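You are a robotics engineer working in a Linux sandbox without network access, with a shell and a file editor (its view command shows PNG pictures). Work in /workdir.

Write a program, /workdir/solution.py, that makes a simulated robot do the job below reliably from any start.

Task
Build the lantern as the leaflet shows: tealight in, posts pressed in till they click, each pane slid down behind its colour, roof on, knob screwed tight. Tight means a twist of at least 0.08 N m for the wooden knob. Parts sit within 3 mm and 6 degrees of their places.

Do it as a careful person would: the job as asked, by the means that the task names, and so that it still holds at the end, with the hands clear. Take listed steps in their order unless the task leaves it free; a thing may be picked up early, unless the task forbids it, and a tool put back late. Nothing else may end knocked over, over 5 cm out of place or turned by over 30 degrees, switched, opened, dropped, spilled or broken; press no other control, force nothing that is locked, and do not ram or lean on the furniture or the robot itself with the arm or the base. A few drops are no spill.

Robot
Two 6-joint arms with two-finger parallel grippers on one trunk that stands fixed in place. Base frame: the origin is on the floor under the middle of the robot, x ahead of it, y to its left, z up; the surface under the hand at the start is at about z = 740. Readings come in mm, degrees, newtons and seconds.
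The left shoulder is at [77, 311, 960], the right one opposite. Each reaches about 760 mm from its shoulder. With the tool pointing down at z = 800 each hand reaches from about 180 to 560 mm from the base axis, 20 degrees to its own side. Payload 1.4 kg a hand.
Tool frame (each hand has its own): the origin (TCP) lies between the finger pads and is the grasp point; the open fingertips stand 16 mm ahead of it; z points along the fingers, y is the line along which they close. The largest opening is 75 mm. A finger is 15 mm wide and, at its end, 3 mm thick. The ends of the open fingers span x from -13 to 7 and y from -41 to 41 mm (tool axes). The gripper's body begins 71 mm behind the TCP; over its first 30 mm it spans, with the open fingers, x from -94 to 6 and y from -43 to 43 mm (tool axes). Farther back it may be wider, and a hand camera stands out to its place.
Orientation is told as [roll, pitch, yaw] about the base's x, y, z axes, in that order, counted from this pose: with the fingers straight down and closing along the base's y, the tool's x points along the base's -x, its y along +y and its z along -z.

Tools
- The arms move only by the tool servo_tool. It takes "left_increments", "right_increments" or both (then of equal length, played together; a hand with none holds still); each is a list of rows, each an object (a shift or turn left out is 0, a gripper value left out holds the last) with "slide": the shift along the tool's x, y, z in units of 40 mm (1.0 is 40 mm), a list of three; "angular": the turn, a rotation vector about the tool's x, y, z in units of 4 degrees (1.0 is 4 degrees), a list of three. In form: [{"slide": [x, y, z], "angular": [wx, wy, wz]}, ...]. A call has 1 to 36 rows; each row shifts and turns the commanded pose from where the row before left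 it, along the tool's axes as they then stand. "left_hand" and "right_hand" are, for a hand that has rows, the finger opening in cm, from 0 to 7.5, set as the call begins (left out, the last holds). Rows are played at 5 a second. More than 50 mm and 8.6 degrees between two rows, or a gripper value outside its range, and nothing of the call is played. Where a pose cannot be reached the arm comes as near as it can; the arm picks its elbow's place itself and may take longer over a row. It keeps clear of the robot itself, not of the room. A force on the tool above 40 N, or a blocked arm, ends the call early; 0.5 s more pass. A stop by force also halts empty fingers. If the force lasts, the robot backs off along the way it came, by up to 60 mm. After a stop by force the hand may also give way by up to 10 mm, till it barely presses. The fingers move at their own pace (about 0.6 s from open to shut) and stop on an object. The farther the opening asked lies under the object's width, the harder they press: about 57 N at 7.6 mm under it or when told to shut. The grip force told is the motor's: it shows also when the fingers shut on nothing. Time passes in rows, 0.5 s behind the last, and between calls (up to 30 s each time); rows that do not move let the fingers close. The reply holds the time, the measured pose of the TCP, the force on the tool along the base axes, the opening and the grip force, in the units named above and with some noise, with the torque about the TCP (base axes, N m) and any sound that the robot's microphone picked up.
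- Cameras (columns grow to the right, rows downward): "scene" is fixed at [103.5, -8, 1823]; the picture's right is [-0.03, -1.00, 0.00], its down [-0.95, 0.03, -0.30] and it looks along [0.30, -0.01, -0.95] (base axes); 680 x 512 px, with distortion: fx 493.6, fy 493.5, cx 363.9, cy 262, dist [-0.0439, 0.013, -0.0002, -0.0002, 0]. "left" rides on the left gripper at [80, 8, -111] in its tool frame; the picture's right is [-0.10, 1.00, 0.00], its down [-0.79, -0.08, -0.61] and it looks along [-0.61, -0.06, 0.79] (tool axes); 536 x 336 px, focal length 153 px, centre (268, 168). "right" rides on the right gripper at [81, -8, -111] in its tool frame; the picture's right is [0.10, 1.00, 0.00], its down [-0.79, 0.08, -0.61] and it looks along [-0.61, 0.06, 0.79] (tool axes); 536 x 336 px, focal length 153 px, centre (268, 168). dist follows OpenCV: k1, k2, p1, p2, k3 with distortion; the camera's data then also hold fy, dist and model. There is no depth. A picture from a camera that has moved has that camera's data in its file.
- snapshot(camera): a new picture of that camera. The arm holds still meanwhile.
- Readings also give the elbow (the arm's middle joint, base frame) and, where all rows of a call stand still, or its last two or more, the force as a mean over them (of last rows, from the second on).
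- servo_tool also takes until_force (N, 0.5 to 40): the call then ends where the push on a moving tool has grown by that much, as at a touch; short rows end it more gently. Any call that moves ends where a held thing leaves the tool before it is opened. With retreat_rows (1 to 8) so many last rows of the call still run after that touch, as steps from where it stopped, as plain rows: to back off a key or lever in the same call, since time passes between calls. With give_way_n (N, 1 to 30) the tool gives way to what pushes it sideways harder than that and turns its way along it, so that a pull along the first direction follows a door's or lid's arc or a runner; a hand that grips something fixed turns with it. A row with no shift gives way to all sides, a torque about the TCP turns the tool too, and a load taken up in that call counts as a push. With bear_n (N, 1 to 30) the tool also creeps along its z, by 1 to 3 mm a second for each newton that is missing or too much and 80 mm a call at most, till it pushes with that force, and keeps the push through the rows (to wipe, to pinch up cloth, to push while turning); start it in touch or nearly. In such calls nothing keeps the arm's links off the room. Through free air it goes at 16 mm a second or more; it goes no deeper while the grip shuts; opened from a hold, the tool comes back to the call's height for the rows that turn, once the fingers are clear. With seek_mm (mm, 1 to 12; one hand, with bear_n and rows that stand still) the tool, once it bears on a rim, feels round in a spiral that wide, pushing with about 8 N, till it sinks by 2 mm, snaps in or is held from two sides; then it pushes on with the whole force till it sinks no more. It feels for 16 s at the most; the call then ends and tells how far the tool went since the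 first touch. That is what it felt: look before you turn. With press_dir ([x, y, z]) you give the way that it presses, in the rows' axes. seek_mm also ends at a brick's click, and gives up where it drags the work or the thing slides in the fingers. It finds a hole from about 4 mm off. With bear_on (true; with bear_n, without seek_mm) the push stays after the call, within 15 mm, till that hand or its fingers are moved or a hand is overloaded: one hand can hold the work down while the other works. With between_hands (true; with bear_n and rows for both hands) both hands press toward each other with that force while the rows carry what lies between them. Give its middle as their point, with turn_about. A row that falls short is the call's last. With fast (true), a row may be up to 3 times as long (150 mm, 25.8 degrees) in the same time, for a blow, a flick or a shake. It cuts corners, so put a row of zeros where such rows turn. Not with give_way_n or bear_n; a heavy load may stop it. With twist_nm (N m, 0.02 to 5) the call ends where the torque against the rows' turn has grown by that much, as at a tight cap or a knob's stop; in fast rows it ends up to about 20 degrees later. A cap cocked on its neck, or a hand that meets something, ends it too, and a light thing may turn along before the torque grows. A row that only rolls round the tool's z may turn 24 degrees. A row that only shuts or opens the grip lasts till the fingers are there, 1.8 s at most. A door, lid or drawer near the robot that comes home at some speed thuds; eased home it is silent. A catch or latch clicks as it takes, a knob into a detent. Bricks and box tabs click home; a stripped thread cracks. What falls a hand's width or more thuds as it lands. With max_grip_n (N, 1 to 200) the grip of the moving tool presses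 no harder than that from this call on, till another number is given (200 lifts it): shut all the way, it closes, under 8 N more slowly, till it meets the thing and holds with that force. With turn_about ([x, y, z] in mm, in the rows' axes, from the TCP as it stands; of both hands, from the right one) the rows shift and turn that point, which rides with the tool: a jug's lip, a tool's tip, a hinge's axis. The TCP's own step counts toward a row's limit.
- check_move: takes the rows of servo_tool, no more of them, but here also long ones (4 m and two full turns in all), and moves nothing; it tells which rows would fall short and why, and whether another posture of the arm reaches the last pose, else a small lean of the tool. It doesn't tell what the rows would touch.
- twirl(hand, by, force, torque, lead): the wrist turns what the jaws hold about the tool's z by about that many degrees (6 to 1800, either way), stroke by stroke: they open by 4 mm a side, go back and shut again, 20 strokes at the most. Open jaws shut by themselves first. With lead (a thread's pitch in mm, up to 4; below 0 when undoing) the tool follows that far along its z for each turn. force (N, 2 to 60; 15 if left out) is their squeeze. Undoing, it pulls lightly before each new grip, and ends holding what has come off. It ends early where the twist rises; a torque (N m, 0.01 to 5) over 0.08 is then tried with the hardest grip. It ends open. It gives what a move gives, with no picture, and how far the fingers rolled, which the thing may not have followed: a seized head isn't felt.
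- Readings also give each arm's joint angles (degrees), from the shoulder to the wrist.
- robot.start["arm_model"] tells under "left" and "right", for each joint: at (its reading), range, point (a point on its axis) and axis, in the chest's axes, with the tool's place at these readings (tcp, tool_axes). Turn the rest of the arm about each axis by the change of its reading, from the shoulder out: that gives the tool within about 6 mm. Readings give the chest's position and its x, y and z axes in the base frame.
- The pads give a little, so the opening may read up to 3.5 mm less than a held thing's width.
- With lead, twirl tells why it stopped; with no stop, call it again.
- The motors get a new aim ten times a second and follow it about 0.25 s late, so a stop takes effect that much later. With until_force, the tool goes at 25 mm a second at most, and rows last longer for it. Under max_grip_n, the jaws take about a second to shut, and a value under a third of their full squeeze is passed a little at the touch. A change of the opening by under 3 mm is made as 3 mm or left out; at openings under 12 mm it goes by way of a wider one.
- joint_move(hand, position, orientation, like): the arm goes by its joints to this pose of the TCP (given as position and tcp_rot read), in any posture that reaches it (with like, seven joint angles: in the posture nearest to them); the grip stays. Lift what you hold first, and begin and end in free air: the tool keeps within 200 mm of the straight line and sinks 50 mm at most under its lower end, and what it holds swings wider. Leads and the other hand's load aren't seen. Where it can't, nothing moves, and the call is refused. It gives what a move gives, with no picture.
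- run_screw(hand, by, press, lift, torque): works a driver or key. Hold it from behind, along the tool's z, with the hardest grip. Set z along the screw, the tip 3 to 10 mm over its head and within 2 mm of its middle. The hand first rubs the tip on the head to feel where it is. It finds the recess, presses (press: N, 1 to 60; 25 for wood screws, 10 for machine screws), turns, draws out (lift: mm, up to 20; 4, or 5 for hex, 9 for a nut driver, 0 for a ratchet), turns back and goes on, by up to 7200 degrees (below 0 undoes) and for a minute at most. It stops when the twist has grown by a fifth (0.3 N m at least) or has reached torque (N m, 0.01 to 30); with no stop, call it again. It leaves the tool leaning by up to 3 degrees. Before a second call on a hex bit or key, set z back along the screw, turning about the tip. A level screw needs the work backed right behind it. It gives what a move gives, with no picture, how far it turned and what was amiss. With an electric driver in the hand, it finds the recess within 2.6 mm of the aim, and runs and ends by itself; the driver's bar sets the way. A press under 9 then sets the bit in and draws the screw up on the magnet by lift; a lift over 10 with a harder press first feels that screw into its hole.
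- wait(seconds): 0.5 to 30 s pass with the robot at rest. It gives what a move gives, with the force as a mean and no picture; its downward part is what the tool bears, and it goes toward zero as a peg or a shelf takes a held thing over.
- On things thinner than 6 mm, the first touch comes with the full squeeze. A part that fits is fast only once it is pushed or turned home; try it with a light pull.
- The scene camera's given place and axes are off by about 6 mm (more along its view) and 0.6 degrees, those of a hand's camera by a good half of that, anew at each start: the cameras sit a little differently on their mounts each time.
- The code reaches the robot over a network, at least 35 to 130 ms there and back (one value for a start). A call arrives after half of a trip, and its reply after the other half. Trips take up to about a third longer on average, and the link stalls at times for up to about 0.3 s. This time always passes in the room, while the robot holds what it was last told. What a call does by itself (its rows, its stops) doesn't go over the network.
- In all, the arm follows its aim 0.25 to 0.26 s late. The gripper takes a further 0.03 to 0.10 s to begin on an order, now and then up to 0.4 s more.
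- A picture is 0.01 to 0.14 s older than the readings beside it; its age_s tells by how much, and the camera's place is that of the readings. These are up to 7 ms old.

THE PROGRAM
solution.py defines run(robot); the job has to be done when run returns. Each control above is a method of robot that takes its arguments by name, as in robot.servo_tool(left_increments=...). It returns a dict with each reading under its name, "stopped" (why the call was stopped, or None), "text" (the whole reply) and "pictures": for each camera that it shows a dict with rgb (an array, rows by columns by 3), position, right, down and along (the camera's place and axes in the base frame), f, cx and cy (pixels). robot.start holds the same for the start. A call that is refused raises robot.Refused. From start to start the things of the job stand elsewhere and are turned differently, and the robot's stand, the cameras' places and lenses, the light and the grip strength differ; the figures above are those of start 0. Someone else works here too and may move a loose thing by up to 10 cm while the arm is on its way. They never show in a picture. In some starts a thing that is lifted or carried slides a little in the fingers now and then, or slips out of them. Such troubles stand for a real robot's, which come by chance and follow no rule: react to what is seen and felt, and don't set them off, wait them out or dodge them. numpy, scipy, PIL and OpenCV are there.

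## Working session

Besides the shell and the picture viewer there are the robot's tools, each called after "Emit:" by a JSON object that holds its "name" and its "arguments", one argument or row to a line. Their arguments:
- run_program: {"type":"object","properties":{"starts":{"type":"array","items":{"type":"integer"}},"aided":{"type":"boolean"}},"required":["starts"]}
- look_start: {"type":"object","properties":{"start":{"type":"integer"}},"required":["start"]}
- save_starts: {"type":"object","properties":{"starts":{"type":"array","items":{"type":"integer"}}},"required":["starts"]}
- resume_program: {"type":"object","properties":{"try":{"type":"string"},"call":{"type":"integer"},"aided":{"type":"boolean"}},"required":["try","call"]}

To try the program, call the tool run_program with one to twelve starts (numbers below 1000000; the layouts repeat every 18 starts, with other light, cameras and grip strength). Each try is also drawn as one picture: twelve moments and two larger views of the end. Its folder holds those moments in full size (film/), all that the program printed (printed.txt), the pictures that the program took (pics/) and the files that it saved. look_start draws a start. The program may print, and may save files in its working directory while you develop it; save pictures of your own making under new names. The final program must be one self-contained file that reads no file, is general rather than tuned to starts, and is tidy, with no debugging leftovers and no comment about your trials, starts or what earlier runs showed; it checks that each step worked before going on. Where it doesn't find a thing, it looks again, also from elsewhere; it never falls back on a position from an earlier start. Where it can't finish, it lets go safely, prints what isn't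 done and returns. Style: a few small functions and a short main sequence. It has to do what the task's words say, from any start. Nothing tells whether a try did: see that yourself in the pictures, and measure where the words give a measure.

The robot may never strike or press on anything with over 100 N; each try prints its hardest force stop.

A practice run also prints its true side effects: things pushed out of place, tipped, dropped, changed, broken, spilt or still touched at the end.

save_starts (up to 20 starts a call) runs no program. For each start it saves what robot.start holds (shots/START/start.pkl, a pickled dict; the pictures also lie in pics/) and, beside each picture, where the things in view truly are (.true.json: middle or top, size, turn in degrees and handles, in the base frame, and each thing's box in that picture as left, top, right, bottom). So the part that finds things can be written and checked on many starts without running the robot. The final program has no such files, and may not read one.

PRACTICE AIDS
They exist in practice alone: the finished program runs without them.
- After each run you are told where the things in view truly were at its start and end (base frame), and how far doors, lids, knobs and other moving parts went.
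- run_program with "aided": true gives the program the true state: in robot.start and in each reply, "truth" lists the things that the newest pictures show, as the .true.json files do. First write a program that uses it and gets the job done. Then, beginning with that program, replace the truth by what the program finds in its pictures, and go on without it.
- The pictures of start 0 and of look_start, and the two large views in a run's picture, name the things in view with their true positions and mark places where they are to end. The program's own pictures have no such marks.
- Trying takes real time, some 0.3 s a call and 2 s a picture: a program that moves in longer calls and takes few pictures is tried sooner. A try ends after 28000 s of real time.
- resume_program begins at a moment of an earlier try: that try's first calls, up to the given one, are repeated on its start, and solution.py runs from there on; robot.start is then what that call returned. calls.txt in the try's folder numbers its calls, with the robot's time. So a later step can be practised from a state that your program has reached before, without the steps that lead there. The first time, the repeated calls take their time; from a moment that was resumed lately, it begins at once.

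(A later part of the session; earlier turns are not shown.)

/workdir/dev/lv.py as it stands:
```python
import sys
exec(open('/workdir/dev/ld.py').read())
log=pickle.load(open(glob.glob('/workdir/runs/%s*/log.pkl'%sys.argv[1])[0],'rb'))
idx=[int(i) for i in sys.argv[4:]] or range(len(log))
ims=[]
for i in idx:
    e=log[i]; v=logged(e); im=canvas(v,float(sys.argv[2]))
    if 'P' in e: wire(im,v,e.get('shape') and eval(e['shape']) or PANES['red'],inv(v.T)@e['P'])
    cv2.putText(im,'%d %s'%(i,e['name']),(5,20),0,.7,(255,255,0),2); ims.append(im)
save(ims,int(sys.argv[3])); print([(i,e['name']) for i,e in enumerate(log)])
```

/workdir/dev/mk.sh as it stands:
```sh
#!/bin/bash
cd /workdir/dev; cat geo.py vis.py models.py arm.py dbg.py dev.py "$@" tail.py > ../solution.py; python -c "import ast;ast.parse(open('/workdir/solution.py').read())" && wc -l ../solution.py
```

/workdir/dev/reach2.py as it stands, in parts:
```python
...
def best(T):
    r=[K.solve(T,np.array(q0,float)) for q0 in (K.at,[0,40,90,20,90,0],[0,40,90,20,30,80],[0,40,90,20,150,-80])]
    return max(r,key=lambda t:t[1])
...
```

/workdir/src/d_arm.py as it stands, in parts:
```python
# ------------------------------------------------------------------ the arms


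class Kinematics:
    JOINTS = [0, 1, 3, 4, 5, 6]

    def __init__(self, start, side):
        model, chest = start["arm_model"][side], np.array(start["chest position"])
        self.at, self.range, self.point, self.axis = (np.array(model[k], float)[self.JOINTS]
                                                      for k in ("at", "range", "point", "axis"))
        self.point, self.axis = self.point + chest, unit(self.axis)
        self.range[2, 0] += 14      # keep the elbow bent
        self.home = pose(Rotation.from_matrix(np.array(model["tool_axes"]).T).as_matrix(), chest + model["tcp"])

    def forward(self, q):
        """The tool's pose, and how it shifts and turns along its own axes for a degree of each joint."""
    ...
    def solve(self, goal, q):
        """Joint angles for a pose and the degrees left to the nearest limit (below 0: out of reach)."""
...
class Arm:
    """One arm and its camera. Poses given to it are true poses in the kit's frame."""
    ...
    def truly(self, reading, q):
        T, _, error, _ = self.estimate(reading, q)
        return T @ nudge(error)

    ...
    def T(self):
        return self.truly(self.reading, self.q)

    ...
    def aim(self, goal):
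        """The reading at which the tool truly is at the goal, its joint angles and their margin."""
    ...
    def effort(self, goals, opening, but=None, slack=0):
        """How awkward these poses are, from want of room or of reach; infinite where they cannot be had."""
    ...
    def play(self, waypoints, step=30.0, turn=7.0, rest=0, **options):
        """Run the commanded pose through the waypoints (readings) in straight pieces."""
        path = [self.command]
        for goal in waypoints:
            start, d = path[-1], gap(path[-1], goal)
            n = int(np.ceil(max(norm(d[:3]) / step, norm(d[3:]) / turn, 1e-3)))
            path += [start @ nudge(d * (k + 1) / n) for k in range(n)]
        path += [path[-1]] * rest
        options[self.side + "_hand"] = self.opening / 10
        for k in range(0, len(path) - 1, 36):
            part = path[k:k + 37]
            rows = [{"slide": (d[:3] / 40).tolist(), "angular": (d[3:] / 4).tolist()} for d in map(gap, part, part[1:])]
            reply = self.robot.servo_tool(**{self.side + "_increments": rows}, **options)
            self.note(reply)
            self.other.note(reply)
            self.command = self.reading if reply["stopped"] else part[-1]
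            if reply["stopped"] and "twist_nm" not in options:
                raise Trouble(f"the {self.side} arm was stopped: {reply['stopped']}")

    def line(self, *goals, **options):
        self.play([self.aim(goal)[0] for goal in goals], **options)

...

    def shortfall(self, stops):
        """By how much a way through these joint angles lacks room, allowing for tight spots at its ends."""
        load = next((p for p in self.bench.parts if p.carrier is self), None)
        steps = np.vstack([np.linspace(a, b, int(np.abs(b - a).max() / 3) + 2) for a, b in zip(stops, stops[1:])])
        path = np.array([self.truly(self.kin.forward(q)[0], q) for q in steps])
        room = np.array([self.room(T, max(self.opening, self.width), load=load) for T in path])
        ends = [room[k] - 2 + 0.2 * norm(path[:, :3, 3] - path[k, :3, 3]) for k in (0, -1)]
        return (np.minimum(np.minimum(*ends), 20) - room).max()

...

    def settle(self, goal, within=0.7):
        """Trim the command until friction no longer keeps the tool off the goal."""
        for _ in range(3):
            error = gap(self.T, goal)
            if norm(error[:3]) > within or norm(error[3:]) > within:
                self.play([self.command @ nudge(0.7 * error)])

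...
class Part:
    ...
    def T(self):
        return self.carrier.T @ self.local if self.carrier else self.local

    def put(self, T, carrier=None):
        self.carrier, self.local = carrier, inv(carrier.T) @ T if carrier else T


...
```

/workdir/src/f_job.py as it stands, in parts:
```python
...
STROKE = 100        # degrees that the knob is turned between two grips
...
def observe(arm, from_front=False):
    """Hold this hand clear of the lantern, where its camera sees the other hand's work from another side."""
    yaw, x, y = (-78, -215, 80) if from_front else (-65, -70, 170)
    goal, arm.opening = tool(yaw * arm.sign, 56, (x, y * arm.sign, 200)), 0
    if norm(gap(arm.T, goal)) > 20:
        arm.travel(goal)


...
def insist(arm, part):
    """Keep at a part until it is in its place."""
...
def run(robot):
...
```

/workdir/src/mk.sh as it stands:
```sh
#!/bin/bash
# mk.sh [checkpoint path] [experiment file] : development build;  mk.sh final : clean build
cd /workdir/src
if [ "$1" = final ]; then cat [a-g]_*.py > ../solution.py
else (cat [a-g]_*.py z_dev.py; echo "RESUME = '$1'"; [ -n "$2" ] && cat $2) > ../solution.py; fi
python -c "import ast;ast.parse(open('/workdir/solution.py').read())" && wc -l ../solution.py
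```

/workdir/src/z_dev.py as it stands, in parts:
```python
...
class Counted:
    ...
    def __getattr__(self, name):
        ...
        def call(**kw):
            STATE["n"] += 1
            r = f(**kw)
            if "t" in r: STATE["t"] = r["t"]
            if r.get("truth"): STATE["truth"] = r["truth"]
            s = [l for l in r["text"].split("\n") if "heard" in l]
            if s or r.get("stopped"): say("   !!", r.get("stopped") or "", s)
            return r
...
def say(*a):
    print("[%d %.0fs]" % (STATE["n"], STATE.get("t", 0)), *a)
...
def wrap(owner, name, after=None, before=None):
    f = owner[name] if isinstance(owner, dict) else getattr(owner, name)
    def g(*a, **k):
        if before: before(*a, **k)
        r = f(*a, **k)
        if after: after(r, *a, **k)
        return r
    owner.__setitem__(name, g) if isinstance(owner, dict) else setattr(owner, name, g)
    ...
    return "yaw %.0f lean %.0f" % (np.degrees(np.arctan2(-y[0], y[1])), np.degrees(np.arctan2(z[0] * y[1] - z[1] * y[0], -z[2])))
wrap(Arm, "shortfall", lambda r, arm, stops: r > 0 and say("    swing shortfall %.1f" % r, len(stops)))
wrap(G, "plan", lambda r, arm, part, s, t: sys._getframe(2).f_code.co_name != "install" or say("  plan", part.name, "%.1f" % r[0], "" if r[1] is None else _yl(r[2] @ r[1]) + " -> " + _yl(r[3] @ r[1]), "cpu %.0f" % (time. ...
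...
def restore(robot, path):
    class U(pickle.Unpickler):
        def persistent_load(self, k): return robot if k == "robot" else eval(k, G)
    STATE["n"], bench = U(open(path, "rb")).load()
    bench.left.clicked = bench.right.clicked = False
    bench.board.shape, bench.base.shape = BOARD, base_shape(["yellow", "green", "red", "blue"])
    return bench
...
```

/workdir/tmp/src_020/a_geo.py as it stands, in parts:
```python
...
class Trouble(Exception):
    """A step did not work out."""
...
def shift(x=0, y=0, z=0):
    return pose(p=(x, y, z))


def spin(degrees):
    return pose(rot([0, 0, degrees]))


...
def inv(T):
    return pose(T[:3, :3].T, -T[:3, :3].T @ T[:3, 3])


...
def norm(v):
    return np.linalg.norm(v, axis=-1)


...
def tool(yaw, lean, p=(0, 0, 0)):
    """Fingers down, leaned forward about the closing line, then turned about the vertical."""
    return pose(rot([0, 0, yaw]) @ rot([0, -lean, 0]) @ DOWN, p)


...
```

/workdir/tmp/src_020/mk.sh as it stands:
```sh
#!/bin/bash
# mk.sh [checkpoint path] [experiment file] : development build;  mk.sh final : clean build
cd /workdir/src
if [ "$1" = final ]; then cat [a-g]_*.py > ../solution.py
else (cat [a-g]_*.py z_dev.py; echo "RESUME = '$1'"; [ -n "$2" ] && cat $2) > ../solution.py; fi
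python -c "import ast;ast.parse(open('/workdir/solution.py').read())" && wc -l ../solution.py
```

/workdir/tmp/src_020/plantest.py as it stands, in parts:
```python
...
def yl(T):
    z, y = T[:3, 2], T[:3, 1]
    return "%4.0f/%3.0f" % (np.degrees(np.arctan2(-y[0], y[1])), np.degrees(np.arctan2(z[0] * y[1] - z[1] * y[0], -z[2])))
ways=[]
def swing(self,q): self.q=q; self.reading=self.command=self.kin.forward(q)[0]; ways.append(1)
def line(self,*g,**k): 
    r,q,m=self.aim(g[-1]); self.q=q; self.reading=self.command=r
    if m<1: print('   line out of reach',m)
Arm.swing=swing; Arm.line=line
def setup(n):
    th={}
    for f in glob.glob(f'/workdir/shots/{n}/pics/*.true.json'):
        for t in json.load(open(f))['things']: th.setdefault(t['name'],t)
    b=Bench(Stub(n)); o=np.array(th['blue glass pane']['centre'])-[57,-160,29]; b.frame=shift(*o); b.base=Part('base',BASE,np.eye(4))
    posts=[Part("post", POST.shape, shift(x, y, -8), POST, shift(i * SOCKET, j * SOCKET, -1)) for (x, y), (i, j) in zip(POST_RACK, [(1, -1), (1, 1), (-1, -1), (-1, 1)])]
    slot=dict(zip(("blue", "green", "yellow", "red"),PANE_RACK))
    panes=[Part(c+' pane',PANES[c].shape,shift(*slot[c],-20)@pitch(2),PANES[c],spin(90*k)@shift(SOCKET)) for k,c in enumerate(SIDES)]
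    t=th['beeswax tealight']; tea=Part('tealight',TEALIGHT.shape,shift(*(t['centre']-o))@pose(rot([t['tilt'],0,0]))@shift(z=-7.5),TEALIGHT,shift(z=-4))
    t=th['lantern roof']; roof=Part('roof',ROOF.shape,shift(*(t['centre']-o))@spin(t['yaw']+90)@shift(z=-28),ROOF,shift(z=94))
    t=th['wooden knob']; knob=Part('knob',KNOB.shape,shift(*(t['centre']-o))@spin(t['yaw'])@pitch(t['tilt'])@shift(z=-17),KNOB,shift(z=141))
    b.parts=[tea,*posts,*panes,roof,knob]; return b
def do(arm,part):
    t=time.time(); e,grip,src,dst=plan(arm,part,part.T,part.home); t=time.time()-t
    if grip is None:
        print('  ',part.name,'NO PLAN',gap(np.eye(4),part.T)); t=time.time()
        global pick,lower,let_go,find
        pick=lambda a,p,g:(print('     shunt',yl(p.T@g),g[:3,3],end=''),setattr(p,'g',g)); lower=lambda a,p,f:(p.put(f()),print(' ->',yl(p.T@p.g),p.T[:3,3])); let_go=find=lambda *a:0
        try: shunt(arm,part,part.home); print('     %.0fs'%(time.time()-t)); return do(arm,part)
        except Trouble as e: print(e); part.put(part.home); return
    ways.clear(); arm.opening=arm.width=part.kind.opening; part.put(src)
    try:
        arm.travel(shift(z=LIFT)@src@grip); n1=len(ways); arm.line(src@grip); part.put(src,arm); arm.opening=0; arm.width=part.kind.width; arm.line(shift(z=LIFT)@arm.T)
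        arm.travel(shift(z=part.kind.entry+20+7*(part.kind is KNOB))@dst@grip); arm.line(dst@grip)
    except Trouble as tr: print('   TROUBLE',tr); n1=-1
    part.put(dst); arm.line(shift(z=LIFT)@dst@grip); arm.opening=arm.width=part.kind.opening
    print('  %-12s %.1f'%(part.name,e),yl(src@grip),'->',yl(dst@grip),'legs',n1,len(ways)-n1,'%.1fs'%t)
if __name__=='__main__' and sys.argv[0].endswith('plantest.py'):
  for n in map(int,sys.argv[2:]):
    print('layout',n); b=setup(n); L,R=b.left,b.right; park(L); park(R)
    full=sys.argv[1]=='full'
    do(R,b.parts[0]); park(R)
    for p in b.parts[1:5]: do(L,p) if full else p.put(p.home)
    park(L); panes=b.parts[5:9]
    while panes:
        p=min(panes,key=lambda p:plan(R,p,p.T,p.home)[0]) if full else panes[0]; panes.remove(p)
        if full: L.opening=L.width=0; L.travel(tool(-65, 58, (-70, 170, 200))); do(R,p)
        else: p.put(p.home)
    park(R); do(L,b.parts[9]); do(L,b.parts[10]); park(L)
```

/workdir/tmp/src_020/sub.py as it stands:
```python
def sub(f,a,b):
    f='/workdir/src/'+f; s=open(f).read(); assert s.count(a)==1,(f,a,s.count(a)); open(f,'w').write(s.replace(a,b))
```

```bash
cd /workdir/src; python - <<'E'
exec(open('/workdir/src/sub.py').read())
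s=open('d_arm.py').read()
a=s.index('    def shortfall(self, stops):'); b=s.index('    def settle(self')
s=s[:a]+'''    def scout(self, stops):
        """Along a way through these joint angles: the stretch, the pose and the share of the wanted room that it lacks."""
        load = next((p for p in self.bench.parts if p.carrier is self), None)
        stretch, steps = zip(*[(k + 1, q) for k, (a, b) in enumerate(zip(stops, stops[1:]))
                               for q in np.linspace(a, b, int(np.abs(b - a).max() / 3) + 2)])
        path = np.array([self.truly(self.kin.forward(q)[0], q) for q in steps])
        room = np.array([self.room(T, max(self.opening, self.width), load=load) for T in path])
        wanted = np.minimum(*[room[k] - 2 + 0.2 * norm(path[:, :3, 3] - path[k, :3, 3]) for k in (0, -1)]).clip(max=20)
        return stops, stretch, path, ((wanted - room) / wanted.clip(5)).clip(0)

    def travel(self, goal):
        """Go to the goal directly or, where things stand in the way, over and round them."""
        _, end, margin = self.aim(goal)
        stops, stretch, path, lack = self.scout([self.q, end])
        for _ in range(3):
            ways, k = [(stops, stretch, path, lack)], lack.argmax()
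            for x, y, z in DETOURS:
                if ways[-1][-1].max() > 0.1:
                    via = np.clip(self.aim(shift(x, y * self.sign, z) @ path[k])[1], *self.kin.easy.T)
                    ways.append(self.scout(stops[:stretch[k]] + [via] + stops[stretch[k]:]))
            stops, stretch, path, lack = min(ways, key=lambda way: norm(way[-1].clip(0.1) - 0.1))
        if margin < 0 or lack.max() > 0.6:
            raise Trouble(f"the {self.side} arm finds no free way")
        for q in stops[1:]:
            self.swing(q)

'''+s[b:]
open('d_arm.py','w').write(s)
sub('d_arm.py','''        self.range[2, 0] += 14      # keep the elbow bent
''','''        self.range[2, 0] = 20       # the arm never straightens its elbow more than this
        self.easy = self.range + [12, -12]
''')
sub('d_arm.py','''# ------------------------------------------------------------------ the arms

''','''# ------------------------------------------------------------------ the arms

DETOURS = [(0, 0, 40), (0, 0, 80), (-50, 0, 40), (-50, 0, 100), (0, 50, 50), (-110, 0, 50), (-40, -50, 50), (0, 0, 140)]

''')
sub('d_arm.py','''            self.command = self.reading if reply["stopped"] else part[-1]
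            if reply["stopped"] and "twist_nm" not in options:
                raise Trouble(f"the {self.side} arm was stopped: {reply['stopped']}")''','''            short = "out of reach" in reply["text"]
            self.command = self.reading if short or reply["stopped"] else part[-1]
            if short or reply["stopped"] and "twist_nm" not in options:
                raise Trouble(f"the {self.side} arm " + ("cannot reach its aim" if short else "met something"))''')
sub('f_job.py','(-65, -70, 170)','(-65, -70, 190)')
sub('z_dev.py','''wrap(Arm, "shortfall", lambda r, arm, stops: r > 0 and say("    swing shortfall %.1f" % r, len(stops)))''','''wrap(Arm, "scout", lambda r, arm, stops: r[-1].max() > .1 and say("    swing lack %.2f" % r[-1].max(), len(stops), r[2][r[-1].argmax()][:3, 3]))''')
sub('z_dev.py','''if "heard" in l]''','''if "heard" in l or "out of reach" in l]''')
sub('z_dev.py','''    bench.left.clicked = bench.right.clicked = False
''','''    for arm in bench.left, bench.right:
        arm.clicked = False; arm.kin.range[2, 0] = 20; arm.kin.easy = arm.kin.range + [12, -12]
''')
s=open('plantest.py').read()
a=s.index('ways=[]'); b=s.index('def setup'); c=s.index('def do(')
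s=s[:a]+'''ways=[]
def swing(self,q): self.q=q; self.reading=self.command=self.kin.forward(q)[0]; ways.append(1)
def play(self,w,**k):
    self.reply=dict(stopped=None)
    for r in w:
        self.q,m=self.kin.solve(r,self.q); self.reading=self.command=r
        if m<0.5: print('      !! out of reach %.1f'%m,sys._getframe(2).f_code.co_name)
def fingers(self,o,**k): self.opening=o; self.width=o or NOW[0].kind.width
Arm.swing=swing; Arm.play=play; Arm.fingers=fingers; Arm.look=lambda s:None
NOW=[None]
def stubs():
    G=globals()
    def sink(arm,part,target,limit): arm.line(target@inv(part.local)); arm.clicked=True; return 0
    def at_home(arm,part): part.put(part.home,arm.bench.base); return True
    def screw(arm,k):
        arm.line(spin(-STROKE)@arm.T); k.put(k.T); arm.fingers(40)
    G.update(confirm=lambda v,p:True,watch=lambda a,p:0,sink=sink,at_home=at_home,find=lambda a,p:0,screw=screw)
    pick0,lower0,travel0,scout0=pick,lower,Arm.travel,Arm.scout
    def travel(arm,goal):
        ways.clear(); t=time.time(); n[0]=0; travel0(arm,goal); arm.width=arm.opening or (arm.width if any(p.carrier is arm for p in arm.bench.parts) else 0)
        print(' [%d legs %d %.2f %.0fs]'%(len(ways),n[0],best[0],time.time()-t),end='')
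    n=[0]; best=[0]
    def scout(arm,stops):
        r=scout0(arm,stops); n[0]+=1; best[0]=r[-1].max() if n[0]==1 else min(best[0],r[-1].max()); return r
    def pick2(arm,part,grip):
        NOW[0]=part; print('\\n  %-12s'%part.name,'%.1f'%arm.effort([part.T@grip],part.kind.opening,part),yl(part.T@grip),end=''); pick0(arm,part,grip)
    def lower2(arm,part,f):
        print(' ->','%.1f'%arm.effort([f()@inv(part.local)],part.kind.opening,part),yl(f()@inv(part.local)),f()[:3,3].round(),end=''); return lower0(arm,part,f)
    G.update(pick=pick2,lower=lower2); Arm.travel=travel; Arm.scout=scout
'''+s[b:c]+'''if __name__=='__main__' and sys.argv[0].endswith('plantest.py'):
  stubs()
  for n in map(int,sys.argv[2:]):
    print('\\nlayout',n,end=''); b=setup(n); t=time.time()
    for arm in b.left,b.right: arm.swing(arm.aim(tool(10*arm.sign,30,(-70,200*arm.sign,190)))[1])
    if sys.argv[1]=='part':
        tea=b.parts[0]; insist(b.right,tea)
        for p in b.parts[1:9]: p.put(p.home,b.base)
    survey=lambda r:b
    try: run(None)
    except Trouble as e: print('FAILED',e)
    print('\\n  %.0fs'%(time.time()-t))
'''
open('plantest.py','w').write(s)
E
cd ..; (python src/plantest.py full 2 7 > tmp/p1.txt 2>&1 &  python src/plantest.py full 0 9 > tmp/p2.txt 2>&1; wait); cat tmp/p1.txt tmp/p2.txt
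```

```text
layout 2 [1 legs 1 0.00 0s]
  tealight     1.0   -0/ 25 [2 legs 2 0.00 0s] -> 2.5   -0/ 25 [ 0.  0. -4.] [3 legs 13 0.00 1s]Traceback (most recent call last):
  File "/workdir/src/plantest.py", line 59, in <module>
    try: run(None)
         ~~~^^^^^^
  File "<string>", line 1130, in run
  File "<string>", line 1107, in insist
  File "<string>", line 1085, in install
  File "/workdir/src/plantest.py", line 36, in lower2
    print(' ->','%.1f'%arm.effort([f()@inv(part.local)],part.kind.opening,part),yl(f()@inv(part.local)),f()[:3,3].round(),end=''); return lower0(arm,part,f)
                                                                                                                                          ~~~~~~^^^^^^^^^^^^
  File "<string>", line 980, in lower
ValueError: operands could not be broadcast together with shapes (6,6) (3,3) (6,6) 

layout 0 [1 legs 1 0.00 0s]
  tealight     1.0   -0/ 25 [1 legs 1 0.01 0s] -> 2.5   -0/ 25 [ 0.  0. -4.] [3 legs 17 0.09 2s]Traceback (most recent call last):
  File "/workdir/src/plantest.py", line 59, in <module>
    try: run(None)
         ~~~^^^^^^
  File "<string>", line 1130, in run
  File "<string>", line 1107, in insist
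  File "<string>", line 1085, in install
  File "/workdir/src/plantest.py", line 36, in lower2
    print(' ->','%.1f'%arm.effort([f()@inv(part.local)],part.kind.opening,part),yl(f()@inv(part.local)),f()[:3,3].round(),end=''); return lower0(arm,part,f)
                                                                                                                                          ~~~~~~^^^^^^^^^^^^
  File "<string>", line 980, in lower
ValueError: operands could not be broadcast together with shapes (6,6) (3,3) (6,6) 
```

```bash
cd /workdir; sed -i "s/b.base=Part('base',BASE,np.eye(4))/b.base=Part('base',BASE,np.eye(4)); b.base.spread=np.eye(3)/" src/plantest.py; (python src/plantest.py full 2 7 > tmp/p1.txt 2>&1 &  python src/plantest.py full 0 9 > tmp/p2.txt 2>&1; wait); cat tmp/p1.txt tmp/p2.txt
```

```text
layout 2 [1 legs 1 0.00 0s]
  tealight     1.0   -0/ 25 [2 legs 2 0.00 0s] -> 2.5   -0/ 25 [ 0.  0. -4.] [3 legs 13 0.00 1s] [1 legs 1 0.00 0s]
  post         0.5   -0/ 50 [2 legs 2 0.00 0s] -> 0.5   -0/ 50 [ 44. -44.  -1.] [1 legs 1 0.00 0s]
  post         0.5   -0/ 50 [2 legs 3 0.00 0s] -> 0.5   -0/ 50 [44. 44. -1.] [1 legs 1 0.03 0s]
  post         0.5   -0/ 50 [2 legs 2 0.04 0s] -> 0.5   -0/ 50 [-44. -44.  -1.] [2 legs 5 0.00 0s]
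  post         0.5   -0/ 50 [2 legs 9 0.00 1s] -> 0.5   -0/ 50 [-44.  44.  -1.] [2 legs 2 0.00 0s] [2 legs 2 0.00 0s] [1 legs 1 0.00 0s]
  red pane     1.1   90/ 50 [1 legs 1 0.00 0s] -> 1.0   90/ 50 [-44.   0.   0.] [3 legs 10 0.09 1s] [1 legs 1 0.00 0s]
  blue pane    1.4   90/ 42 [2 legs 2 0.00 0s] -> 0.6   -0/ 42 [ -0. -44.   0.] [2 legs 3 0.00 0s] [1 legs 1 0.00 0s]
  yellow pane  0.5   90/ 50 [2 legs 5 0.04 1s] -> 1.0   90/ 50 [44.  0.  0.] [2 legs 6 0.05 1s] [1 legs 1 0.00 0s]
  green pane   1.2   90/ 42 [2 legs 2 0.00 0s] -> 0.6   -0/ 42 [ 0. 44.  0.] [2 legs 5 0.07 1s] [1 legs 1 0.09 0s]
  roof         0.5   29/ 50 [1 legs 1 0.00 0s] -> 0.5   -0/ 50 [ 0.  0. 94.] [3 legs 14 0.00 1s]
  knob         1.6  -30/ 40 [2 legs 2 0.09 0s] -> 0.7   15/ 40 [  0.   0. 148.] [2 legs 2 0.00 0s] [1 legs 1 0.00 0s]
  12s

layout 7 [1 legs 1 0.00 0s]
  tealight     1.0   20/ 25 [1 legs 1 0.03 0s] -> 2.5   -0/ 25 [ 0.  0. -4.] [3 legs 13 0.04 1s] [1 legs 1 0.00 0s]
  post         0.5   -0/ 50 [2 legs 2 0.00 0s] -> 0.5   -0/ 50 [ 44. -44.  -1.] [1 legs 1 0.00 0s]
  post         0.5   -0/ 50 [2 legs 2 0.09 0s] -> 0.5   -0/ 50 [44. 44. -1.] [1 legs 1 0.01 0s]
  post         0.5   -0/ 50 [2 legs 3 0.00 0s] -> 0.5   -0/ 50 [-44. -44.  -1.] [2 legs 5 0.00 0s]
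  post         0.5   -0/ 50 [2 legs 3 0.09 0s] -> 0.5   -0/ 50 [-44.  44.  -1.] [2 legs 2 0.00 0s] [2 legs 2 0.00 0s] [1 legs 1 0.00 0s]
  red pane     1.5   90/ 42 [1 legs 1 0.00 0s] -> 0.6   90/ 42 [-44.   0.   0.] [2 legs 5 0.08 0s] [1 legs 1 0.00 0s] [1 legs 1 0.00 0s]
  yellow pane  0.6   90/ 50 [2 legs 2 0.00 0s] -> 1.0   90/ 50 [44.  0.  0.] [2 legs 4 0.08 0s] [1 legs 1 0.00 0s]
  blue pane    1.5   90/ 42 [2 legs 2 0.00 0s] -> 0.6   -0/ 42 [ -0. -44.   0.] [2 legs 2 0.05 0s]
  green pane   1.4  -90/ 35 [2 legs 2 0.03 0s] -> 0.5   -0/ 35 [ 0. 44.  0.] [2 legs 6 0.00 1s] [2 legs 2 0.00 0s]
  roof         0.5    4/ 50 [1 legs 1 0.00 0s] -> 0.5   -0/ 50 [ 0.  0. 94.] [3 legs 11 0.00 1s]
  knob         2.1   23/ -2 [2 legs 2 0.08 0s] -> 0.9   15/ 88 [  0.   0. 148.] [2 legs 5 0.00 1s] [1 legs 1 0.03 0s]
  10s

layout 0 [1 legs 1 0.00 0s]
  tealight     1.0   -0/ 25 [1 legs 1 0.01 0s] -> 2.5   -0/ 25 [ 0.  0. -4.] [3 legs 17 0.09 2s] [1 legs 1 0.00 0s]
  post         0.5   -0/ 50 [2 legs 2 0.00 0s] -> 0.5   -0/ 50 [ 44. -44.  -1.] [1 legs 1 0.00 0s]
  post         0.5   -0/ 50 [2 legs 2 0.03 0s] -> 0.5   -0/ 50 [44. 44. -1.] [1 legs 1 0.03 0s]
  post         0.5   -0/ 50 [2 legs 2 0.05 0s] -> 0.5   -0/ 50 [-44. -44.  -1.] [2 legs 4 0.00 0s]
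  post         0.5   -0/ 50 [2 legs 9 0.00 1s] -> 0.5   -0/ 50 [-44.  44.  -1.] [2 legs 2 0.00 0s] [2 legs 2 0.00 0s]
  green pane   0.9   90/ 50 [1 legs 1 0.00 0s] -> 1.0   -0/ 50 [ 0. 44.  0.] [3 legs 11 0.00 2s]
  blue pane    0.5   90/ 50 [2 legs 9 0.00 1s] -> 1.0   -0/ 50 [ -0. -44.   0.] [2 legs 3 0.00 0s] [1 legs 1 0.00 0s]
  red pane     1.3   90/ 50 [3 legs 10 0.00 1s] -> 1.0   90/ 50 [-44.   0.   0.] [3 legs 11 0.00 1s] [1 legs 1 0.00 0s] [1 legs 1 0.00 0s]
  yellow pane  0.5   90/ 50 [2 legs 2 0.00 0s] -> 1.0   90/ 50 [44.  0.  0.] [2 legs 6 0.02 0s] [1 legs 1 0.00 0s]
  roof         0.5  -82/ 50 [1 legs 1 0.00 0s] -> 0.5   -0/ 50 [ 0.  0. 94.] [3 legs 14 0.00 3s]
  knob         1.6  -30/ 40 [2 legs 2 0.09 0s] -> 0.7   15/ 40 [  0.   0. 148.] [2 legs 2 0.00 0s] [1 legs 1 0.00 0s]
  16s

layout 9 [1 legs 1 0.00 0s]
  tealight     1.0   60/ 25 [2 legs 2 0.00 0s] -> 2.5   -0/ 25 [ 0.  0. -4.] [4 legs 20 0.00 3s] [1 legs 1 0.00 0s]
  post         0.5   -0/ 50 [2 legs 2 0.00 0s] -> 0.5   -0/ 50 [ 44. -44.  -1.] [1 legs 1 0.00 0s]
  post         0.5   -0/ 50 [2 legs 2 0.00 0s] -> 0.5   -0/ 50 [44. 44. -1.] [1 legs 1 0.00 0s]
  post         0.5   -0/ 50 [2 legs 2 0.00 0s] -> 0.5   -0/ 50 [-44. -44.  -1.] [2 legs 5 0.00 0s]
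  post         0.5   -0/ 50 [2 legs 9 0.00 1s] -> 0.5   -0/ 50 [-44.  44.  -1.] [2 legs 2 0.00 0s] [2 legs 2 0.00 0s]
  blue pane    1.3   90/ 42 [1 legs 1 0.00 0s] -> 0.6   -0/ 42 [ -0. -44.   0.] [2 legs 2 0.07 0s] [1 legs 1 0.00 0s]
  yellow pane  1.3   90/ 42 [2 legs 5 0.00 1s] -> 0.6   90/ 42 [44.  0.  0.] [2 legs 6 0.00 0s] [1 legs 1 0.00 0s]
  green pane   1.4  -90/ 50 [3 legs 10 0.00 2s] -> 1.0   -0/ 50 [ 0. 44.  0.] [2 legs 3 0.05 0s] [2 legs 2 0.00 0s]
  red pane     2.1  -90/ 50 [2 legs 2 0.00 0s] -> 1.0   90/ 50 [-44.   0.   0.] [2 legs 5 0.07 1s] [1 legs 1 0.00 0s]
  roof         0.5   53/ 50 [1 legs 1 0.00 0s] -> 0.5   -0/ 50 [ 0.  0. 94.] [3 legs 14 0.00 2s]
  knob         2.1  -19/ -2 [2 legs 2 0.05 0s] -> 1.3   15/ 88 [  0.   0. 148.] [2 legs 3 0.03 1s] [1 legs 1 0.01 0s]
  16s
```

```bash
cd /workdir/src; cat > ../tmp/stop.py <<'E'
_install, _tries = install, []
def install(arm, part):
    _tries.append(part)
    if _tries.count(part) > 2: raise KeyboardInterrupt
    return _install(arm, part)
_find = find
def find(arm, part):
    try: return _find(arm, part)
    except Trouble as t: raise RuntimeError(t)
E
sed -i 's/raise KeyboardInterrupt/raise RuntimeError("enough")/' ../tmp/stop.py; ./mk.sh /workdir/runs/024_start2/cp_328.pkl ../tmp/stop.py
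```

```text
1261 ../solution.py
```

Emit:
{"name": "resume_program", "arguments": {
  "try": "024_start2",
  "call": 328,
  "aided": true
}}

```text
start 2: the program ran to its end; ended at 544 s after 152 calls; force stops 0; side effects: none; picture: runs/026_start2/film.png
truly, at the start (base frame, mm): beeswax tealight middle [510.0, -380.0, 756.0], turned -113.0 degrees; red glass pane middle [442.0, -265.0, 798.0], turned -90.0 degrees; blue glass pane middle [542.0, -150.0, 798.0], turned -90.0 degrees; yellow glass pane middle [442.0, -155.0, 798.0], turned -90.0 degrees; green glass pane middle [542.0, -260.0, 798.0], turned -90.0 degrees; lantern roof middle [434.0, 234.0, 777.0], turned -61.0 degrees; grooved lantern post middle [553.0, 325.0, 807.0], turned -90.0 degrees; grooved lantern post middle [553.0, 265.0, 807.0], turned -90.0 degrees; grooved lantern post middle [553.0, 205.0, 807.0], turned -90.0 degrees; grooved lantern post middle [553.0, 145.0, 807.0], turned -90.0 degrees; wooden knob middle [505.0, 380.0, 766.0], turned -90.0 degrees; purple moon cloth middle [418.0, 605.0, 763.0], its own corners [[350.0, 643.0, 740.0], [337.0, 532.0, 741.0], [557.0, 514.0, 740.0], [476.0, 714.0, 740.0]], 38% lying open; slate lantern base middle [485.0, 10.0, 759.0], turned -90.0 degrees; lantern board middle [485.0, 10.0, 752.0], turned -90.0 degrees
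truly, at the end (base frame, mm): red glass pane middle [440.0, 11.0, 818.0], turned -92.0 degrees; blue glass pane middle [483.0, -34.0, 818.0], turned 178.0 degrees; yellow glass pane middle [529.0, 8.0, 818.0], turned -92.0 degrees; green glass pane middle [485.0, 54.0, 818.0], turned 178.0 degrees; lantern roof middle [434.0, 234.0, 777.0], turned -61.0 degrees; grooved lantern post middle [442.0, 55.0, 814.0], turned -92.0 degrees; grooved lantern post middle [438.0, -33.0, 814.0], turned -92.0 degrees; grooved lantern post middle [530.0, 52.0, 814.0], turned -92.0 degrees; grooved lantern post middle [526.0, -36.0, 814.0], turned -92.0 degrees; wooden knob middle [505.0, 380.0, 766.0], turned -90.0 degrees; slate lantern base middle [484.0, 10.0, 759.0], turned -92.0 degrees; lantern board middle [485.0, 10.0, 752.0], turned -90.0 degrees; lantern leaflet middle [724.0, 57.0, 873.0], turned -92.0 degrees
een")
<run_path>.Trouble: the green pane is nowhere to be seen

During handling of the above exception, another exception occurred:

Traceback (most recent call last):
  File "solution.py", line 1245, in run
    _run(robot)
    ~~~~^^^^^^^
  File "solution.py", line 1130, in run
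    insist(arm, parts.pop(0))
    ~~~~~~^^^^^^^^^^^^^^^^^^^
  File "solution.py", line 1162, in g
    r = f(*a, **k)
  File "solution.py", line 1106, in insist
    find(arm, part)
    ~~~~^^^^^^^^^^^
  File "solution.py", line 1261, in find
    except Trouble as t: raise RuntimeError(t)
                         ^^^^^^^^^^^^^^^^^^^^^
RuntimeError: the green pane is nowhere to be seen

[480 544s] END cpu 38 wall 525
```

```bash
cd /workdir/runs; grep -v -E "swing |look " 026_start2/printed.txt | cut -c1-190 | head -260
```

```text
[329 348s] ===== green pane 6
[329 348s]   plan green pane 3.0 yaw 90 lean 50 -> yaw 0 lean 50 cpu 0
[339 356s]     settled [1.2 0.1 0.1] [-0.2 -0.  -0. ] lag [0.8 0.  2.7]
[340 358s]     fingers r 0 -> 2.1 57.2
[346 366s]      watch green pane [4, 5] 0.68 (0.68 0.68) moved [-0.   0.1 -0.1 -0.  -0.   0.3] | est [ -2.2  42.9 169.6] true [ -1.  42. 169.] tilt 1
[349 368s]      watch green pane [6, 7] 0.61 (0.61 0.63) moved [-0.4  0.3  0.9  0.   0.4  0.3] | est [ -2.9  42.1 152.2] true [ -2.  42. 152.] tilt 1
[351 370s]     settled [ 0.5  0.1 -0.1] [ 0.2 -0.1  0. ] lag [-1.2 -0.9 -2.3]
[352 371s]       sink [  0.2  -0.7 102.1] [-0.1  0.  -0.1] lag [-1.1 -1.3 -2.6] limit 3.6 F [4.1 5.2 0.7]
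[353 372s]       sink [ 0.3 -0.1 98.5] [ 0.1 -0.2 -0. ] lag [-1.3 -1.5 -2.6] limit 3.6 F [3.3 4.1 0.7]
[354 373s]       sink [ 0.5 -0.4 95.3] [ 0.2 -0.2 -0.1] lag [-1.1 -2.  -2.2] limit 3.6 F [4.4 5.1 1. ]
[355 374s]       sink [ 0.1 -0.6 93.1] [ 0.1 -0.2 -0. ] lag [-1.4 -2.5 -0.9] limit 3.6 F [ 2.2  3.3 -0.4]
[356 375s]       sink [ 0.4  0.5 92.6] [ 0.  0. -0.] lag [-0.9 -1.8  2. ] limit 3.6 F [0.1 0.3 1. ]
[357 376s]       sink [ 0.1 -0.5 88.9] [-0.2  0.1 -0. ] lag [-0.8 -2.1  1.8] limit 3.6 F [0.7 1.4 2.1]
[358 378s]       sink [ 0.7 -0.5 64.6] [ 0.3 -0.3 -0.1] lag [-0.8 -3.   2.7] limit 3.6 F [1.1 1.2 1.7]
[359 379s]       sink [ 1.  -0.3 39. ] [ 0.1 -0.  -0.1] lag [ 0.  -3.2  2.2] limit 3.6 F [-0.7 -2.1  0.4]
[360 381s]       sink [ 0.3  1.3 14.4] [ 0.2 -0.1  0.1] lag [-0.3 -2.   2.7] limit 3.6 F [0.4 0.7 1.5]
[361 382s]       sink [0.5 0.8 3.5] [ 0.1 -0.  -0.1] lag [ 0.1 -1.7  2.2] limit 3.6 F [0.1 0.2 1.2]
[362 383s]       sink [ 0.   1.7 -0. ] [ 0.2 -0.1  0. ] lag [-0.2 -0.4  2.2] limit 3.6 F [1.  0.  1.3]
[363 384s]       sink [ 1.4  0.3 -2. ] [ 0.2 -0.2 -0.1] lag [ 0.9 -0.9  3.7] limit 3.6 F [1.4 2.7 6.8]
[365 387s]     fingers r 24 -> 24.1 0.0
[368 388s]      at_home green pane [8, 9] 0.52 (0.34 0.52) moved [ 5.6  2.1 -0.6  1.6 -0.1 -0.4] | est [ 5.4 46.1 48.4] true [ 1. 44. 49.] tilt 0
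the green pane does not sit in its place; trying again
[372 393s]    spot green pane 10 False None [19.3  0.   0.   0.   0.   0.   1.2  1.2]
[374 396s]    spot green pane 11 True [ 4.7 48.4  0.1  1.9 -0.3 84.9] [75.  0.  0.  0.  0.  0.  0.  0.]
[377 402s]    spot green pane 12 True [ 4.4 47.5 -0.9  2.3 -0.3 84.2] [52.2 46.9 46.9 27.3 27.3 13.2 13.2]
[377 402s]   plan green pane 1.6 yaw -6 lean 49 -> yaw 0 lean 50 cpu 6
[385 409s]     settled [-0.6 -0.2  0.1] [ 0.   0.1 -0. ] lag [-1.3 -1.1  3.6]
[386 411s]     fingers r 0 -> 2.5 57.1
[389 413s]      watch green pane [16, 17] 0.51 (0.51 0.48) moved [ 1.5  0.2 -1.1  0.1  0.   0.1] | est [ 2.3 43.7 81.4] true [ 1. 44. 82.] tilt 1
[394 420s]      watch green pane [18, 19] 0.63 (0.63 0.63) moved [ 0.8  0.2 -1.7  0.1 -1.1  0.2] | est [ -5.5  48.3 172.7] true [ -6.  49. 173.] tilt 1
[397 421s]      watch green pane [20, 21] 0.65 (0.65 0.65) moved [ 0.2  0.1 -0.4 -0.  -0.3  0.3] | est [ -3.8  43.8 158.7] true [ -4.  45. 159.] tilt 0
[400 424s]     settled [ 0.2 -1.4 -2.5] [ 0.1  0.3 -0.1] lag [-2.6 -1.2 -1.2]
[401 425s]       sink [ 0.3 -1.1 99.8] [-0.2 -0.  -0. ] lag [-2.5 -1.5 -1.4] limit 6.5 F [0.9 0.2 0.2]
[402 426s]       sink [ 0.6 -1.  96.8] [-0.1 -0.  -0.1] lag [-2.  -2.  -0.8] limit 6.5 F [-2.5 -3.7 -2.9]
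[403 427s]       sink [ 0.3  0.1 93.5] [ 0.  -0.1 -0.2] lag [-2.1 -1.6 -0.6] limit 6.5 F [4.  4.5 1. ]
[404 428s]       sink [ 0.5  0.1 90.3] [ 0.1 -0.1 -0.1] lag [-1.9 -1.6 -0.2] limit 6.5 F [4.7 5.2 1.1]
[405 430s]       sink [ 0.6 -0.3 67. ] [ 0.2 -0.3 -0.2] lag [-2.3 -1.7  1.7] limit 6.5 F [3.4 3.6 0.8]
[406 432s]       sink [ 1.3 -1.3 42.9] [ 0.1 -0.1 -0.4] lag [-1.5 -2.5  2.6] limit 6.5 F [0.7 2.  1.5]
[407 433s]       sink [ 0.7 -0.7 17.3] [ 0. -0. -0.] lag [-1.5 -2.4  2.2] limit 6.5 F [-5.3 -5.9 -0.2]
[408 435s]       sink [ 0.7 -0.4  5.1] [ 0.1 -0.   0. ] lag [-1.2 -2.5  3.3] limit 6.5 F [0.4 0.7 1.6]
[409 436s]       sink [ 0.7 -0.7  0.9] [-0.1  0.1 -0.1] lag [-0.6 -2.8  2.6] limit 6.5 F [-0.5 -1.1  1.5]
[410 436s]       sink [ 1.  -0.8 -1.5] [-0. -0.  0.] lag [ 0.1 -3.4  3.7] limit 6.5 F [3.1 5.1 4.9]
[411 438s]       sink [ 0.4  0.3 -2.3] [-0.  -0.1  0.1] lag [-0.1 -2.8  6.5] limit 6.5 F [-1.8 -0.8  7.5]
[412 439s]       sink [ 1.5 -0.3 -3.1] [-0.1 -0.5 -0. ] lag [ 0.6 -3.1  9.3] limit 6.5 F [-0.1  0.9 10.4]
[414 442s]     fingers r 24 -> 24.1 0.2
[417 443s]      at_home green pane [22, 23] 0.39 (0.39 0.48) moved [-0.  -0.2 -0.5  0.6 -0.2  0.7] | est [ 0.4 43.6 48.5] true [ 1. 43. 49.] tilt 0
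the green pane does not sit in its place; trying again
[421 448s]    spot green pane 24 False None [25.3 27.3  1.5  1.5  1.1  1.1  0.   0. ]
[423 450s]    spot green pane 25 False None [15.1 17.4  1.5  1.5  0.8  0.8  0.   0. ]
[425 454s]    spot green pane 26 False None [25. 25.  0.  0.  0.  0.  0.  0.]
[427 456s]    spot green pane 27 False None [0. 0. 0. 0. 0. 0. 0. 0.]
[429 459s]    spot green pane 28 True [  6.6  46.6  -1.    0.9   1.9 -90.7] [66.7 72.1  0.   0.   0.   0.   0.   0. ]
[432 465s]    spot green pane 29 False [  6.6  46.6  -1.    0.9   1.9 -90.7] [7.4 2.4 2.4 2.1 2.1 2.3 2.3]
[435 470s]    spot green pane 30 True [ 0.4 43.9 -0.7  0.5 -0.5 88.2] [74.5 72.7  0.   0.   0.   0.   0.   0. ]
[438 475s]    spot green pane 31 False [ 0.4 43.9 -0.7  0.5 -0.5 88.2] [19.4  4.5  4.5  4.8  4.8  6.7  6.7]
[441 479s]    spot green pane 32 False None [32.6 32.3  0.   0.   0.   0.   0.   0. ]
[444 482s]    spot green pane 33 True [ 0.3 44.4 -0.4  0.5 -0.3 85.5] [62.8 55.1 20.9 20.9 12.7 12.7 10.5 10.5]
[448 488s]    spot green pane 34 False [ 0.3 44.4 -0.4  0.5 -0.3 85.5] [23.5 11.4 11.4 11.3 11.3  7.3  7.3]
[450 490s]    spot green pane 35 True [  4.2  47.2  -1.1   0.6   2.1 -93.1] [53.4 59.3 26.2 26.2 25.7 25.7 27.1 27.1]
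[453 494s]    spot green pane 36 False [  4.2  47.2  -1.1   0.6   2.1 -93.1] [32.7 23.1 23.1 38.6 38.6 25.1 25.1]
[456 499s]    spot green pane 37 True [ 0.6 44.  -0.6  0.3 -0.7 88.9] [77.4 63.1  0.   0.   0.   0.   0.   0. ]
[459 505s]    spot green pane 38 False [ 0.6 44.  -0.6  0.3 -0.7 88.9] [18.8  0.   0.   0.   0.   4.2  4.2]
[462 511s]    spot green pane 39 True [ 0.5 44.2 -0.3  0.3 -0.5 88.6] [61.9 53.5  0.   0.   0.   0.   0.   0. ]
[465 518s]    spot green pane 40 False [ 0.5 44.2 -0.3  0.3 -0.5 88.6] [20.3 11.3 11.3  6.   6.  10.5 10.5]
[468 522s]    spot green pane 41 True [ 0.6 44.3 -0.3  0.2 -0.6 88.9] [66.5 59.6  0.   0.   0.   0.   0.   0. ]
[471 528s]    spot green pane 42 False [ 0.6 44.3 -0.3  0.2 -0.6 88.9] [24.   3.3  3.3  5.5  5.5  0.   0. ]
[474 533s]    spot green pane 43 False None [0. 0. 0. 0. 0. 0. 0. 0.]
[476 537s]    spot green pane 44 True [ 0.5 43.9 -0.6  0.4 -0.6 88.5] [42.3 31.9  0.   0.   0.   0.   0.   0. ]
[480 544s]    spot green pane 45 False [ 0.5 43.9 -0.6  0.4 -0.6 88.5] [20.8 10.5 10.5  4.3  4.3  8.1  8.1]
Traceback (most recent call last):
  File "solution.py", line 1260, in find
    try: return _find(arm, part)
                ~~~~~^^^^^^^^^^^
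  File "solution.py", line 824, in find
    raise Trouble(f"the {part.name} is nowhere to be seen")
<run_path>.Trouble: the green pane is nowhere to be seen

During handling of the above exception, another exception occurred:

Traceback (most recent call last):
  File "solution.py", line 1245, in run
    _run(robot)
    ~~~~^^^^^^^
  File "solution.py", line 1130, in run
    insist(arm, parts.pop(0))
    ~~~~~~^^^^^^^^^^^^^^^^^^^
  File "solution.py", line 1162, in g
    r = f(*a, **k)
  File "solution.py", line 1106, in insist
    find(arm, part)
    ~~~~^^^^^^^^^^^
  File "solution.py", line 1261, in find
    except Trouble as t: raise RuntimeError(t)
                         ^^^^^^^^^^^^^^^^^^^^^
RuntimeError: the green pane is nowhere to be seen

[480 544s] END cpu 38 wall 525 
                                                                                                                                                                                              
```

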